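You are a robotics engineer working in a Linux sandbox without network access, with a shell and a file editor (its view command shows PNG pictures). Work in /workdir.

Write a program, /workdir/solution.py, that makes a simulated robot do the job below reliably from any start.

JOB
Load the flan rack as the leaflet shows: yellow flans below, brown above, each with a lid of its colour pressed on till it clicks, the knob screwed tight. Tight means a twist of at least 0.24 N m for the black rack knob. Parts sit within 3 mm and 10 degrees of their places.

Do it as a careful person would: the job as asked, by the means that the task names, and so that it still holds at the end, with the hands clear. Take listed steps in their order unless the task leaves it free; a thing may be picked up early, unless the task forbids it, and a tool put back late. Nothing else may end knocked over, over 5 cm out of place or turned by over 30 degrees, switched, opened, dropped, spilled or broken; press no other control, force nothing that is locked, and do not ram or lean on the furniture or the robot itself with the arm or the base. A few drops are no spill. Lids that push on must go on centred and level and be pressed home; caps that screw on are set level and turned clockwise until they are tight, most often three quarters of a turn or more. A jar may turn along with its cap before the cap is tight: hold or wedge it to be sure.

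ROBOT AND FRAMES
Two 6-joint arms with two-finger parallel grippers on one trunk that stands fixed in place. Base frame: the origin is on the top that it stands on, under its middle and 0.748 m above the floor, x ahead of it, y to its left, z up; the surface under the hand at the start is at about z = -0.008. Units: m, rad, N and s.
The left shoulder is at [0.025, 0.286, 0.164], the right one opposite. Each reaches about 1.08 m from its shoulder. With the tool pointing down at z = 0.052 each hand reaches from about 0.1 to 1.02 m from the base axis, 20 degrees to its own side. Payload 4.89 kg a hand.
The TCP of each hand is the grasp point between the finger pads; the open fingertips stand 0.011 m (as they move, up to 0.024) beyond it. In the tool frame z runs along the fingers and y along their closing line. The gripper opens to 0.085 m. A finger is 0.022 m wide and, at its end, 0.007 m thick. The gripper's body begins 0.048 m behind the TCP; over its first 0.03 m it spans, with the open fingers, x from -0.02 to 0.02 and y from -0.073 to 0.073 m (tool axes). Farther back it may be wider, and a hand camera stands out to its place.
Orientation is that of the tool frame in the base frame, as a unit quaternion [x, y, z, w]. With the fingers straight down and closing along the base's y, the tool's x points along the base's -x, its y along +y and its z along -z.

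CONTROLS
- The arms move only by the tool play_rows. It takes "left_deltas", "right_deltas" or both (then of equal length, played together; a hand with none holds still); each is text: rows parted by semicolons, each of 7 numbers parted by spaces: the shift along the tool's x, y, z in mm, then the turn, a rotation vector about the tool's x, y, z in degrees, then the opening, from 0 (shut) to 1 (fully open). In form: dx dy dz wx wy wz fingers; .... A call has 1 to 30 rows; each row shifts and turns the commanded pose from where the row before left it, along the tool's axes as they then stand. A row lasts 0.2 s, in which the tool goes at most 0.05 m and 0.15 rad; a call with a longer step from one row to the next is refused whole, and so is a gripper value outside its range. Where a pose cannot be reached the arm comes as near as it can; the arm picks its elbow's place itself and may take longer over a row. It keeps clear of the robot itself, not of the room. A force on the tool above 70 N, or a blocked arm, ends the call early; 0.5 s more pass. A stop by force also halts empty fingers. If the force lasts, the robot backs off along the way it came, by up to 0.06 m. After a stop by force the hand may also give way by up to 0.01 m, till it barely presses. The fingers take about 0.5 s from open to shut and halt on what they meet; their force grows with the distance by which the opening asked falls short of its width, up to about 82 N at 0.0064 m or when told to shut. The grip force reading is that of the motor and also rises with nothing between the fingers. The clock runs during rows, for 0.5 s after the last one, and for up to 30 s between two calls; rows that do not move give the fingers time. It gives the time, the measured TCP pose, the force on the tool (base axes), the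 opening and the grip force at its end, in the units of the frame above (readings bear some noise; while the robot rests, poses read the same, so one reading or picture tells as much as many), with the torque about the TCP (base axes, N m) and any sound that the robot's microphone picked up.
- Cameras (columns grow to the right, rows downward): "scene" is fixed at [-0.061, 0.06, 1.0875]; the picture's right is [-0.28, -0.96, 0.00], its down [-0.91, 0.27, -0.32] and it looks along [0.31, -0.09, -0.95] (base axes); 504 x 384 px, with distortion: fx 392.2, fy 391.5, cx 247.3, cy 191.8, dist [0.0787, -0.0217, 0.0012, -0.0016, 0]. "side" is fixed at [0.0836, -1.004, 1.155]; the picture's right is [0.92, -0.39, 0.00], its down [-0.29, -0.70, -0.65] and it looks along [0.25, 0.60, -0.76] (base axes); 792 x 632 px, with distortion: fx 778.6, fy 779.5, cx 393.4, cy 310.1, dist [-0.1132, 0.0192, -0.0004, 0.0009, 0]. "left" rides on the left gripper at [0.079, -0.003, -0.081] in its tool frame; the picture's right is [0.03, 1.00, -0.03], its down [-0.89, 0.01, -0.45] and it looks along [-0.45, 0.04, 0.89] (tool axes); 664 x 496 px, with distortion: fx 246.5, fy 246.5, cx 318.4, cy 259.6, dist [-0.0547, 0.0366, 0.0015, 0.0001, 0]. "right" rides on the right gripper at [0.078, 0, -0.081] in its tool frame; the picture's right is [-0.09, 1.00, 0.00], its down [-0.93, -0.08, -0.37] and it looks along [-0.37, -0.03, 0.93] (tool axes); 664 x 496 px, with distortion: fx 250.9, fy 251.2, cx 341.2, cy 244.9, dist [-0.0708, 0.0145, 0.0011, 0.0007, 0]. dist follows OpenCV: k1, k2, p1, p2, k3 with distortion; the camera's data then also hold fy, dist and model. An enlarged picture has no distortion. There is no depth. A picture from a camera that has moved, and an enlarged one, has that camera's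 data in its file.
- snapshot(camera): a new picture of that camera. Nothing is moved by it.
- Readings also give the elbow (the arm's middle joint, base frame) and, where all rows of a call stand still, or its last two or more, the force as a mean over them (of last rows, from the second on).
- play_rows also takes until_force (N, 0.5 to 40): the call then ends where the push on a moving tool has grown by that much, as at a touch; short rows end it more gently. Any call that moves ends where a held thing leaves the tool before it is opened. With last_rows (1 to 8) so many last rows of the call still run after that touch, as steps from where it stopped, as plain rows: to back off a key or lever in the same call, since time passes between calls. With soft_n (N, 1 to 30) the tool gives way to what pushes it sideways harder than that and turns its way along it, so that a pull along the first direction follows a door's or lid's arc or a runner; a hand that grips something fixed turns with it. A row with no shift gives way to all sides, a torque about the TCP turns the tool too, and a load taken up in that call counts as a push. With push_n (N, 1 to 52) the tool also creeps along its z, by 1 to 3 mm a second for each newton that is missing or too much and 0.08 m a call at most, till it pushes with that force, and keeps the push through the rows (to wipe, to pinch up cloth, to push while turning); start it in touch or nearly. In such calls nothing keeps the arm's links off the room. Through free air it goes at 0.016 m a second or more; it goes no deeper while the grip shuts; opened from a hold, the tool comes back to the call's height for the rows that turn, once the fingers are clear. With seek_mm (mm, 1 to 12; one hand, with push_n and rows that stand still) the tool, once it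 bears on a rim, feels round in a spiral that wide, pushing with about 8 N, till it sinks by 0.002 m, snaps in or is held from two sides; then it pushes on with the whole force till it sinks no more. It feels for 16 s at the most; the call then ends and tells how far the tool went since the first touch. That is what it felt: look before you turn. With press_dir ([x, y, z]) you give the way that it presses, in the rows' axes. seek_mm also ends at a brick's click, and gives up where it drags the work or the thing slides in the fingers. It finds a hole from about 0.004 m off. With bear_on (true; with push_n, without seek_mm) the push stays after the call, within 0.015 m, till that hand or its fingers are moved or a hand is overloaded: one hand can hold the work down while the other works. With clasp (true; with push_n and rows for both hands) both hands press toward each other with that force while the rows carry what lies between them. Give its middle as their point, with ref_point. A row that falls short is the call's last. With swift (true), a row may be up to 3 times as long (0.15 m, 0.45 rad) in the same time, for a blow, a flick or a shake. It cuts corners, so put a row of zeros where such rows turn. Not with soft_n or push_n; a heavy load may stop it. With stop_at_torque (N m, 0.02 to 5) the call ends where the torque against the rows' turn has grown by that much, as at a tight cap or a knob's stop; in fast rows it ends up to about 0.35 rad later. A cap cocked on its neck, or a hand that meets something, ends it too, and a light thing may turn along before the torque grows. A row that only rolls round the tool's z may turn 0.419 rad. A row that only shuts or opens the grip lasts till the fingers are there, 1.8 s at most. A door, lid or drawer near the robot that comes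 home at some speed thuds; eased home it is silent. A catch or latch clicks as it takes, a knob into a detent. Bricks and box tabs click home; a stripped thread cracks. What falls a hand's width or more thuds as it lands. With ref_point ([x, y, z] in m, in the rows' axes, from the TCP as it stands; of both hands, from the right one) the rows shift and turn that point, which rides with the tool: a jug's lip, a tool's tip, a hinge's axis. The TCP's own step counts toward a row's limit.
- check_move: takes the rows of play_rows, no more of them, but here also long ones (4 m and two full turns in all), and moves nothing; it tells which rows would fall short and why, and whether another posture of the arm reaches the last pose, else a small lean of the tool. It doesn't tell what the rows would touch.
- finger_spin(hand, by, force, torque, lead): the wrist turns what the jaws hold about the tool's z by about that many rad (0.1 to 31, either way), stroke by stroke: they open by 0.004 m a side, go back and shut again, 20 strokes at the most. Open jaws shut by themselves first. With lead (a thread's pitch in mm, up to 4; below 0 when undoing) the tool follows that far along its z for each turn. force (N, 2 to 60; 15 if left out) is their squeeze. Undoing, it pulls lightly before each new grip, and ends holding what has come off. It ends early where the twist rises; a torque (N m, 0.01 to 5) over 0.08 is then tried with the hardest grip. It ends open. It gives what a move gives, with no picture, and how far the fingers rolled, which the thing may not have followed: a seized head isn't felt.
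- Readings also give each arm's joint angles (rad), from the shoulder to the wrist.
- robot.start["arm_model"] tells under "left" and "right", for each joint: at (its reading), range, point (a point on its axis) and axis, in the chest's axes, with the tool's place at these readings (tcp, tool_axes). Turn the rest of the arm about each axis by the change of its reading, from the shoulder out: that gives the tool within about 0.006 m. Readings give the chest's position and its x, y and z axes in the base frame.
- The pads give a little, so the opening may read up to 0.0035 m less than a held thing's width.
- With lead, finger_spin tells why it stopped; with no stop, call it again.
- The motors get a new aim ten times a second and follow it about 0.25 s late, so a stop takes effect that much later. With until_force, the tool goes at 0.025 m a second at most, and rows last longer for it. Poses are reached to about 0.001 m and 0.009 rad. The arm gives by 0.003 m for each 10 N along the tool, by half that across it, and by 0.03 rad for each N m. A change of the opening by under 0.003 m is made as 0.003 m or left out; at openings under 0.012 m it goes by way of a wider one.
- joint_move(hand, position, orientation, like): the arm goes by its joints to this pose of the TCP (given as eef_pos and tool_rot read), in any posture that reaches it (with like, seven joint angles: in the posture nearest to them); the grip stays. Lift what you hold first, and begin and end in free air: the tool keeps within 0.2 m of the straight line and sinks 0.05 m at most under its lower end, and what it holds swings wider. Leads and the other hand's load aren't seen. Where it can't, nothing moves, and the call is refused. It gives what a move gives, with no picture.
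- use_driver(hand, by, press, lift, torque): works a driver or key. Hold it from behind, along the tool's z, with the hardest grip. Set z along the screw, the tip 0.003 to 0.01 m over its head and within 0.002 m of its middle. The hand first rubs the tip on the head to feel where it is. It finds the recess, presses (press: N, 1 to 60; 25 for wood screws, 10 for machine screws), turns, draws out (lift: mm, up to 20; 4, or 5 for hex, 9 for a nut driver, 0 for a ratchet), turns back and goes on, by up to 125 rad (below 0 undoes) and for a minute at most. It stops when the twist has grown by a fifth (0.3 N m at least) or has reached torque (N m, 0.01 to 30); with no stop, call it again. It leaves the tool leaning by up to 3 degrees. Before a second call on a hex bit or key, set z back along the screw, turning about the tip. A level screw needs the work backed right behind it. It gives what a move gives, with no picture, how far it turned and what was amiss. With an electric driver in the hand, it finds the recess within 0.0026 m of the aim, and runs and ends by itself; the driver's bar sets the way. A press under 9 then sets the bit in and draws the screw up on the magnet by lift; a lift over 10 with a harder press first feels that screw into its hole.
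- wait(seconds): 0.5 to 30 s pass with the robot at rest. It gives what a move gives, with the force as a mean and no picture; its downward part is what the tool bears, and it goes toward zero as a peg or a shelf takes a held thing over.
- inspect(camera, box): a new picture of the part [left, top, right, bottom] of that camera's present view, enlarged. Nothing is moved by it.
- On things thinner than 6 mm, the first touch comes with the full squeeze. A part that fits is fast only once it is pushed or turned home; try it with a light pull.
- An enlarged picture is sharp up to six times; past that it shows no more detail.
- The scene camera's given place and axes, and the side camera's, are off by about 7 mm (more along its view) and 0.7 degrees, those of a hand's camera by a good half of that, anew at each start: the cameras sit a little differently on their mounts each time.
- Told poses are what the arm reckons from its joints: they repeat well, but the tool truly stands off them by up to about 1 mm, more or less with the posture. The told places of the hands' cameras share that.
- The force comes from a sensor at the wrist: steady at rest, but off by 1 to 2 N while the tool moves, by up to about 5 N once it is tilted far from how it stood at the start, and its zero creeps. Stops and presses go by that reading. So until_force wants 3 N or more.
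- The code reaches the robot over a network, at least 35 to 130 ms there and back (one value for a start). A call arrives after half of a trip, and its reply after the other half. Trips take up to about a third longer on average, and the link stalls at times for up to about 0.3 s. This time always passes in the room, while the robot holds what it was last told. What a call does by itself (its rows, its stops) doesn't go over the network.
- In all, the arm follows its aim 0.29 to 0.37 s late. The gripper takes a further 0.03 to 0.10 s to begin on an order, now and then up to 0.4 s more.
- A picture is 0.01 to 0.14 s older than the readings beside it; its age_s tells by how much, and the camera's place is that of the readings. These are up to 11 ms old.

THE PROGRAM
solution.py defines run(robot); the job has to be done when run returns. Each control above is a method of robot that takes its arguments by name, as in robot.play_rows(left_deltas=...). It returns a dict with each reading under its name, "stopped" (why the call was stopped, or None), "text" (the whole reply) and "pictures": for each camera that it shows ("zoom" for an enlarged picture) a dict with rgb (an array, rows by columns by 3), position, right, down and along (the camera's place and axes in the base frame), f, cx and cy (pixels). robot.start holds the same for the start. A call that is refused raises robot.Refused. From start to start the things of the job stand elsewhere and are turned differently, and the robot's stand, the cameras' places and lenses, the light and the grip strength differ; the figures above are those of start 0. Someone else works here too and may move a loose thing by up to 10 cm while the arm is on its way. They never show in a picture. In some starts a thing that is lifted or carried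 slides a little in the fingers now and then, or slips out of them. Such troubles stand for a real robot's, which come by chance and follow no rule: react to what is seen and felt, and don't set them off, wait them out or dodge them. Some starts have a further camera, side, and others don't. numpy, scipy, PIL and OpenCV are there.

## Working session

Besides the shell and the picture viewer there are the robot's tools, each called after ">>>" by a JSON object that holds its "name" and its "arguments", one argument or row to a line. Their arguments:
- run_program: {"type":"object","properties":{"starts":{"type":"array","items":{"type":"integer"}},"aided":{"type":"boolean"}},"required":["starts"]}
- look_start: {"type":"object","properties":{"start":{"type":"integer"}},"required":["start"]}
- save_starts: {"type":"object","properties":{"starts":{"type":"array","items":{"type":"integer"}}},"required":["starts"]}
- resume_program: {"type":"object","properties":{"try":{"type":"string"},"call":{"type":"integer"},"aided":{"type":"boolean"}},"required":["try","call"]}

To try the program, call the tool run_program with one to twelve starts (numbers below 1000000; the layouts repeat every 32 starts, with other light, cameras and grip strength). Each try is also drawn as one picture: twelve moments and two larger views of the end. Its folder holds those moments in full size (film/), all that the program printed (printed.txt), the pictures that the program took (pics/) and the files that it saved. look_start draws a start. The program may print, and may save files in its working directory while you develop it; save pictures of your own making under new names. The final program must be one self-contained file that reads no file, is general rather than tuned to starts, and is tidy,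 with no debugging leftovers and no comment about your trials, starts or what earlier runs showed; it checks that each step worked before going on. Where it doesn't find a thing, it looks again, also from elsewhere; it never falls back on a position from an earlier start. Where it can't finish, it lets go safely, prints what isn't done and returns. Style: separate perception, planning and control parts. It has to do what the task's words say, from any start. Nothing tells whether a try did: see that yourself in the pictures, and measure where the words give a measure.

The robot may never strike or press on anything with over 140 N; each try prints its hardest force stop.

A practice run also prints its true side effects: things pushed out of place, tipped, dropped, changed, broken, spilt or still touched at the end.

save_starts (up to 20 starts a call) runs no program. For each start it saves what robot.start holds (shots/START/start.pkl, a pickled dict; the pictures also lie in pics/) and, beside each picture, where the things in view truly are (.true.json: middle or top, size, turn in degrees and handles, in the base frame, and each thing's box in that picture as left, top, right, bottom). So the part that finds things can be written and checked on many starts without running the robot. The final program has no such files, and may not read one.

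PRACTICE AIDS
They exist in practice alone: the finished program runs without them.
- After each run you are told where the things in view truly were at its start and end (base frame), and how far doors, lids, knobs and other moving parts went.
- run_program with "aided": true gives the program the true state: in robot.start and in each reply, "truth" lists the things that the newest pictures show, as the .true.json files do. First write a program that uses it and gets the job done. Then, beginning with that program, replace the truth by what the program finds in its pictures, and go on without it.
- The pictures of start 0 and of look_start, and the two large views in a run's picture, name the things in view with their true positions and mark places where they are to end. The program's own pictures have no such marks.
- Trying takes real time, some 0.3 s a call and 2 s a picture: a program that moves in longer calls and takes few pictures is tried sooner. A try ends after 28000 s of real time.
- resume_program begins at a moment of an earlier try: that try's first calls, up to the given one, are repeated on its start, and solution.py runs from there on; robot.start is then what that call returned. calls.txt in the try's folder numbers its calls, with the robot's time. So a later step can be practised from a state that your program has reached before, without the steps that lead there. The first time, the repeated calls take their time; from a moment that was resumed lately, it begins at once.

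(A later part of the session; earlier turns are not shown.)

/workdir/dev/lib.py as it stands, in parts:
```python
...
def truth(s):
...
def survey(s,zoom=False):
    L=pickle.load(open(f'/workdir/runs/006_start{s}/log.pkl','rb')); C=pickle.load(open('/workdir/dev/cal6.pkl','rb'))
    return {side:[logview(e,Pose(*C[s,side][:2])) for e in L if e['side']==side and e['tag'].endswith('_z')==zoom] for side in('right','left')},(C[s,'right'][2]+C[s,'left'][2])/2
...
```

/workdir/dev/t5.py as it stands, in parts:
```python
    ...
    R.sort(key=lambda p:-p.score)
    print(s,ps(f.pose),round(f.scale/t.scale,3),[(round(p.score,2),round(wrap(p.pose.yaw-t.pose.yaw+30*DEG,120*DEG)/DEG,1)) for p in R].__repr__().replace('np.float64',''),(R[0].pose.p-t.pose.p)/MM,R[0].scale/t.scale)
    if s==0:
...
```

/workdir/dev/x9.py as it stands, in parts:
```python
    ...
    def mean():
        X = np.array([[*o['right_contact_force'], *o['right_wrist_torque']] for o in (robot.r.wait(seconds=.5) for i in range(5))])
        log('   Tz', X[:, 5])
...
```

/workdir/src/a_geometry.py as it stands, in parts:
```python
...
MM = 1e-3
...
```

View /workdir/dev/m.png

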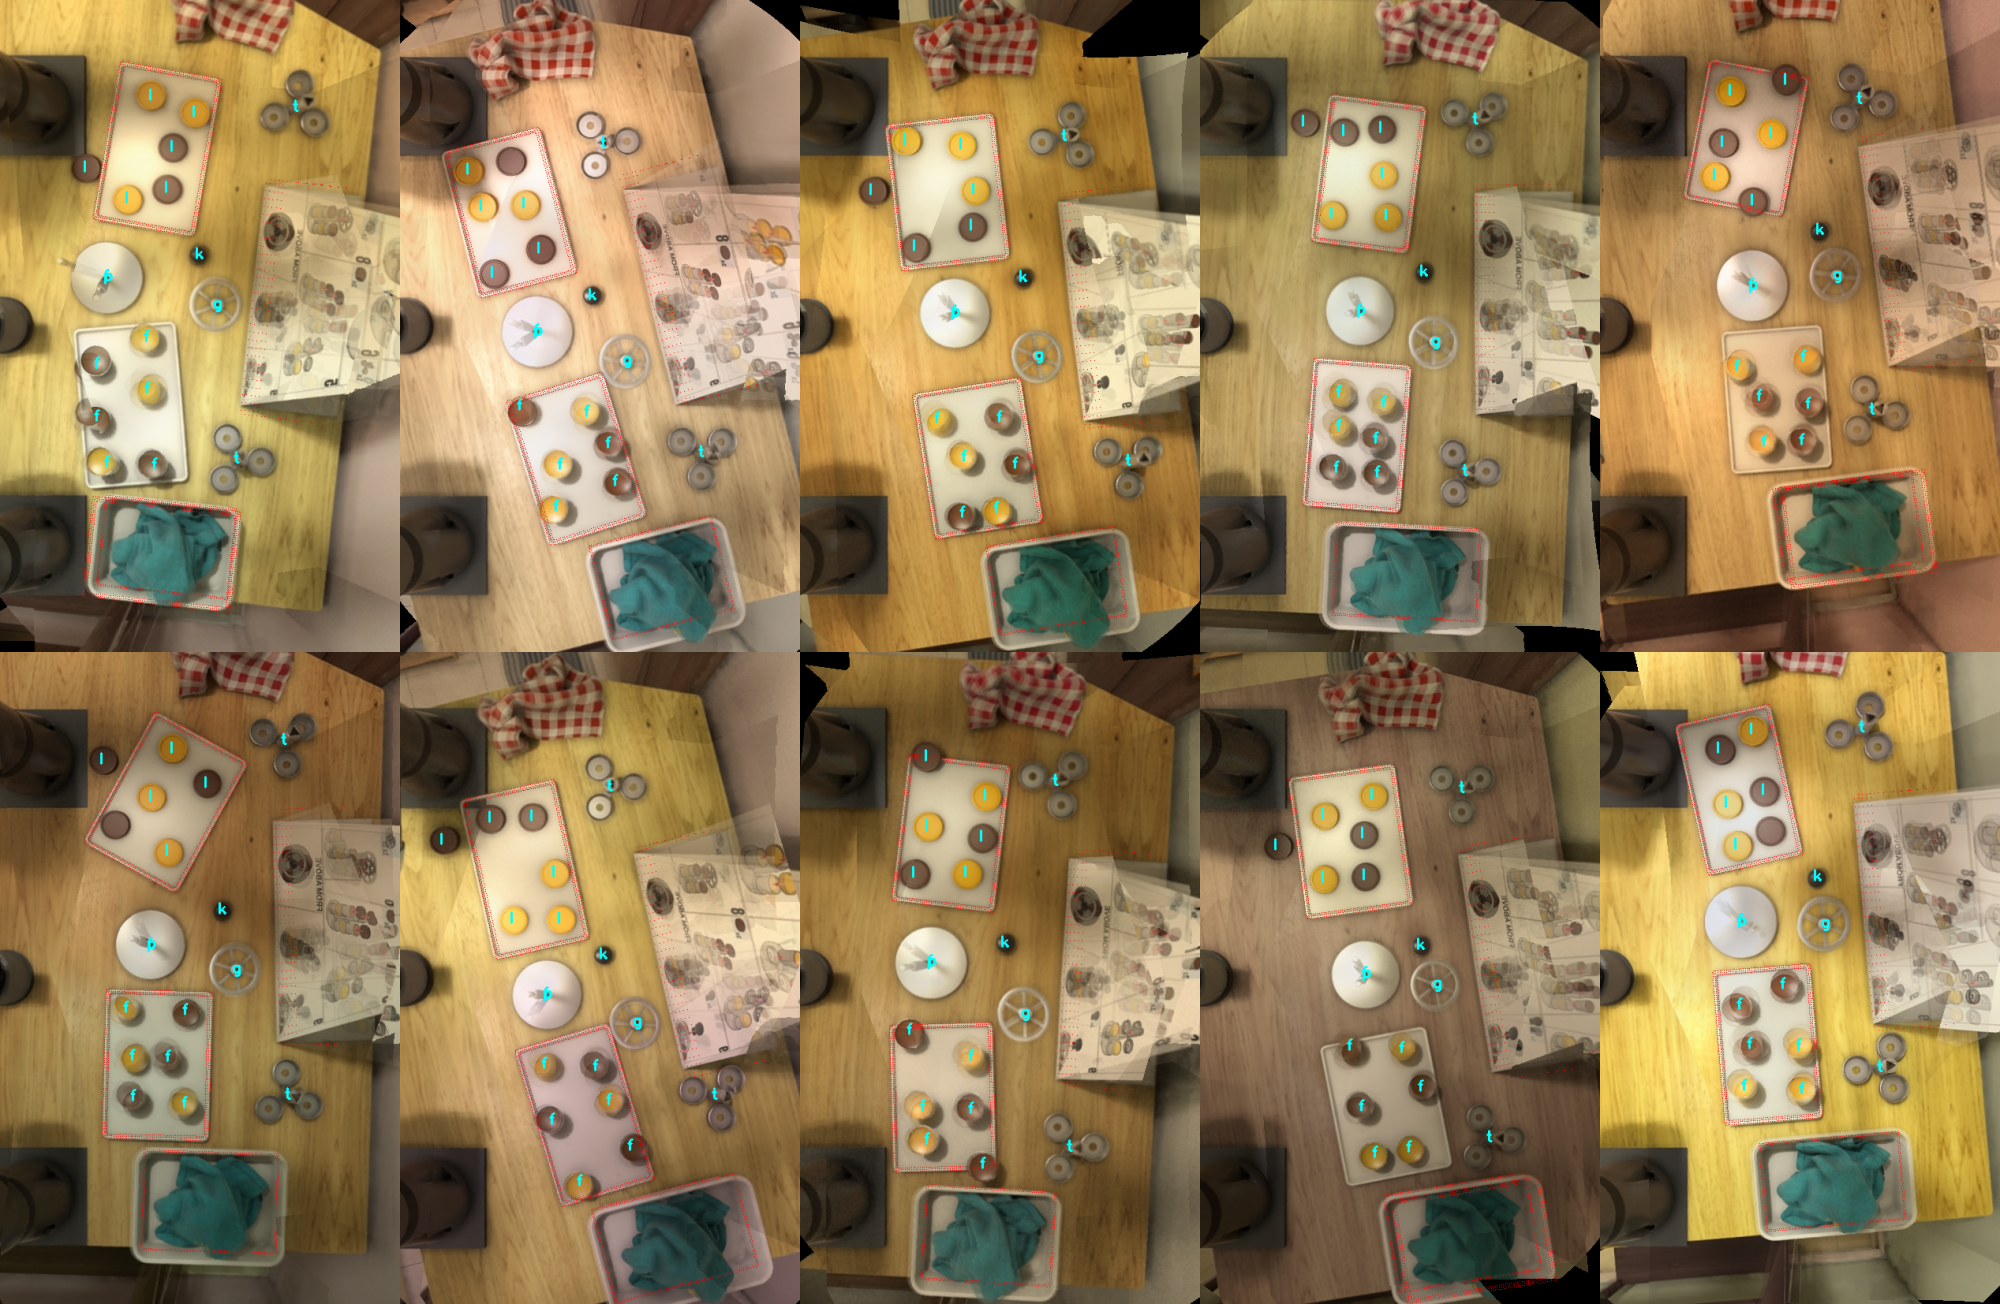

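```bash
cd /workdir/dev && cat t7.py; python - <<'EOF'
from lib import *
import collections
O=pickle.load(open(glob.glob('/workdir/runs/*/reach.pkl')[0],'rb'))
c=collections.Counter(re.sub(r'[-\d.]+','#',o[6])[:200] for o in O)
for k,v in c.most_common(8): print(v,k)
C=pickle.load(open('cal6.pkl','rb'))
for s in [0, 3, 6, 11, 15, 17, 19, 21, 24, 29]:
    T=truth(s); z=np.mean([t.pose.p[2] for t in T if t.kind in('foot','tier','guard')])
    print(s,round(z/MM,1),[round((C[s,k][2]-z)/MM,1) for k in('left','right')].__repr__().replace('np.float64',''))
print([round(truth(s)[0].scale,3) for s in range(32)].__repr__().replace('np.float64',''))
EOF
grep -v '   err' ../runs/014_start0/dev.txt | cut -c1-200 | sed -n 4,18p
```

```text
from lib import *
O=pickle.load(open('/workdir/runs/010_start0/reach.pkl','rb'))
C=np.array([c for lo,hi in hand_boxes(.085) for c in product(*zip(lo,hi))])
def seg(P,a,b):
    t=np.clip((P-a)@(b-a)/((b-a)@(b-a)),0,1); return np.linalg.norm(P-a-t[:,None]*(b-a),axis=1)
def feat(side,P):
    a,J=posture(side,Pose(*P)); J=J*MIRROR[side]; inw=heading(a[0]+np.pi/2)*.138
    H=Pose(*P).outward(C)*MIRROR[side]; w=unit(J[3]-J[2])
    return np.array([a[2],*seg(np.array([J[2],J[2]-.03*w]),SHOULDER+inw,J[0]+inw)/MM,seg(H,SHOULDER+inw,J[0]+inw).min()/MM,seg(H,SHOULDER*[1,1,0],SHOULDER).min()/MM])
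ok=[]
for side,r,b,yaw,tilt,pts,text in O:
    m=re.search(r'short: row (\d+).*?: (.*?);',text)
    k=int(m.group(1))-1 if m else len(pts)
    ok+=[feat(side,P) for P in pts[:k]]
    if m:
        f=feat(side,pts[k])
        if f[0]<2.77: print(side[0],k,tilt,f.round(1),end=' | ')
ok=np.array(ok); print();print(np.sort(ok,0)[:12:3])
87 every row is in reach
10 left hand would fall short: row #, #, # (row #: the arm would meet the robot's body; short by # m and # rad; no clear posture reaches the last pose from here; it does with the tool turned by [#, #, #]
7 right hand would fall short: row #, #, # (row #: the arm would meet the robot's body; short by # m and # rad; no clear posture reaches the last pose from here; it does with the tool turned by [#, #, #
6 left hand would fall short: row #, #, #, # (row #: the arm would meet the robot's body; short by # m and # rad; another posture of the arm reaches the last pose)
6 right hand would fall short: row # (row #: the arm would meet the robot's body; short by # m and # rad; no clear posture reaches the last pose from here; it does with the tool turned by [#, #, #] rad 
4 right hand would fall short: row #, #, #, # (row #: the arm would meet the robot's body; short by # m and # rad; another posture of the arm reaches the last pose)
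4 left hand would fall short: row #, #, #, #, #, #, #, #, #, #, #, #, #, #, #, # (row #: the arm would meet the robot's body; short by # m and # rad; no clear posture reaches the last pose from here; it
3 right hand would fall short: row #, #, #, #, #, #, #, #, #, #, # (row #: the arm would meet the robot's body; short by # m and # rad; another posture of the arm reaches the last pose)
0 -8.0 [(-1.9), (0.2)]
3 -1.0 [(-0.4), (1.0)]
6 -4.0 [(0.3), (0.3)]
11 -9.0 [(-0.3), (-0.1)]
15 -2.0 [(0.2), (-0.0)]
17 -8.0 [(-0.6), (-0.8)]
19 -3.0 [(0.1), (0.6)]
21 -8.0 [(0.1), (-0.8)]
24 -8.0 [(-0.7), (1.2)]
29 -2.0 [(0.7), (-0.7)]
[(1.024), (1.007), (1.031), (0.986), (1.007), (1.0), (1.01), (1.014), (0.978), (1.017), (0.978), (0.986), (0.978), (1.017), (1.0), (0.989), (0.989), (1.024), (0.964), (0.978), (1.024), (0.971), (0.978), (1.038), (1.01), (1.0), (0.964), (1.0), (0.975), (1.031), (0.964), (1.038)]
#4 pic 0 left f672
(451.9 253.4 -7.0 y4.5 l0.0) 0.679475891747971
#5 t9  left=1 (451.0 257.1 122.6 y99.8 t39.7) F [-0.9  0.1  0.8] T [ 0.04 -0.1   0.06] w45.2 g0   
#6 t11  left=6 (451.4 256.5 43.1 y100.1 t40.0) F [-0.6 -0.4  0.2] T [ 0.05 -0.06  0.05] w45.2 g0   
#7 t13  left=1 (451.4 256.6 43.3 y100.1 t40.0) F [-0.9  0.4  0.4] T [-0.05 -0.06  0.03] w23.6 g48   
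#8 t15  left=6 (450.7 256.6 223.9 y100.1 t40.0) F [-0.9 -0.7 -1. ] T [ 0.06 -0.11  0.04] w23.6 g47   
#9 t20  left=17 (205.3 -88.3 213.5 y50.7 t40.2) F [-1.2  0.2  0.4] T [ 0.08 -0.22  0.11] w23.6 g47   
#10 pic 1 left f246
(203.0 -90.9 163.2 y-44.9 l0.3)
(203.5 -91.0 162.7 y-44.7 l0.3) 0.6540515241244692
#11 t21  left=3 (204.1 -88.4 199.1 y50.2 t40.2) F [-0.4  0.7  0.4] T [ 0.02 -0.13  0.07] w23.6 g47   
#12 t28  left=30 until_force=10 soft_n=2 (205.0 -89.3 55.3 y50.2 t40.2) F [-0.8  0.6  1. ] T [-0.01 -0.18  0.13] w23.9 g48 STOP<row 30 (left hand): touch ~>  
#13 t29  left=1 (204.9 -89.3 55.3 y50.2 t40.4) F [-1.   0.5  1.1] T [ 0.01 -0.19  0.11] w45.2 g0   
#14 t30  left=3 (229.2 -59.5 100.8 y50.2 t40.4) F [-0.5 -0.4  0.3] T [ 0.06 -0.1   0.  ] w45.6 g0   
#15 t32  left=4 (229.4 -59.1 241.1 y50.2 t40.2) F [-0.9  0.2  0.1] T [-0.03 -0.11  0.06] w45.6 g0   
```

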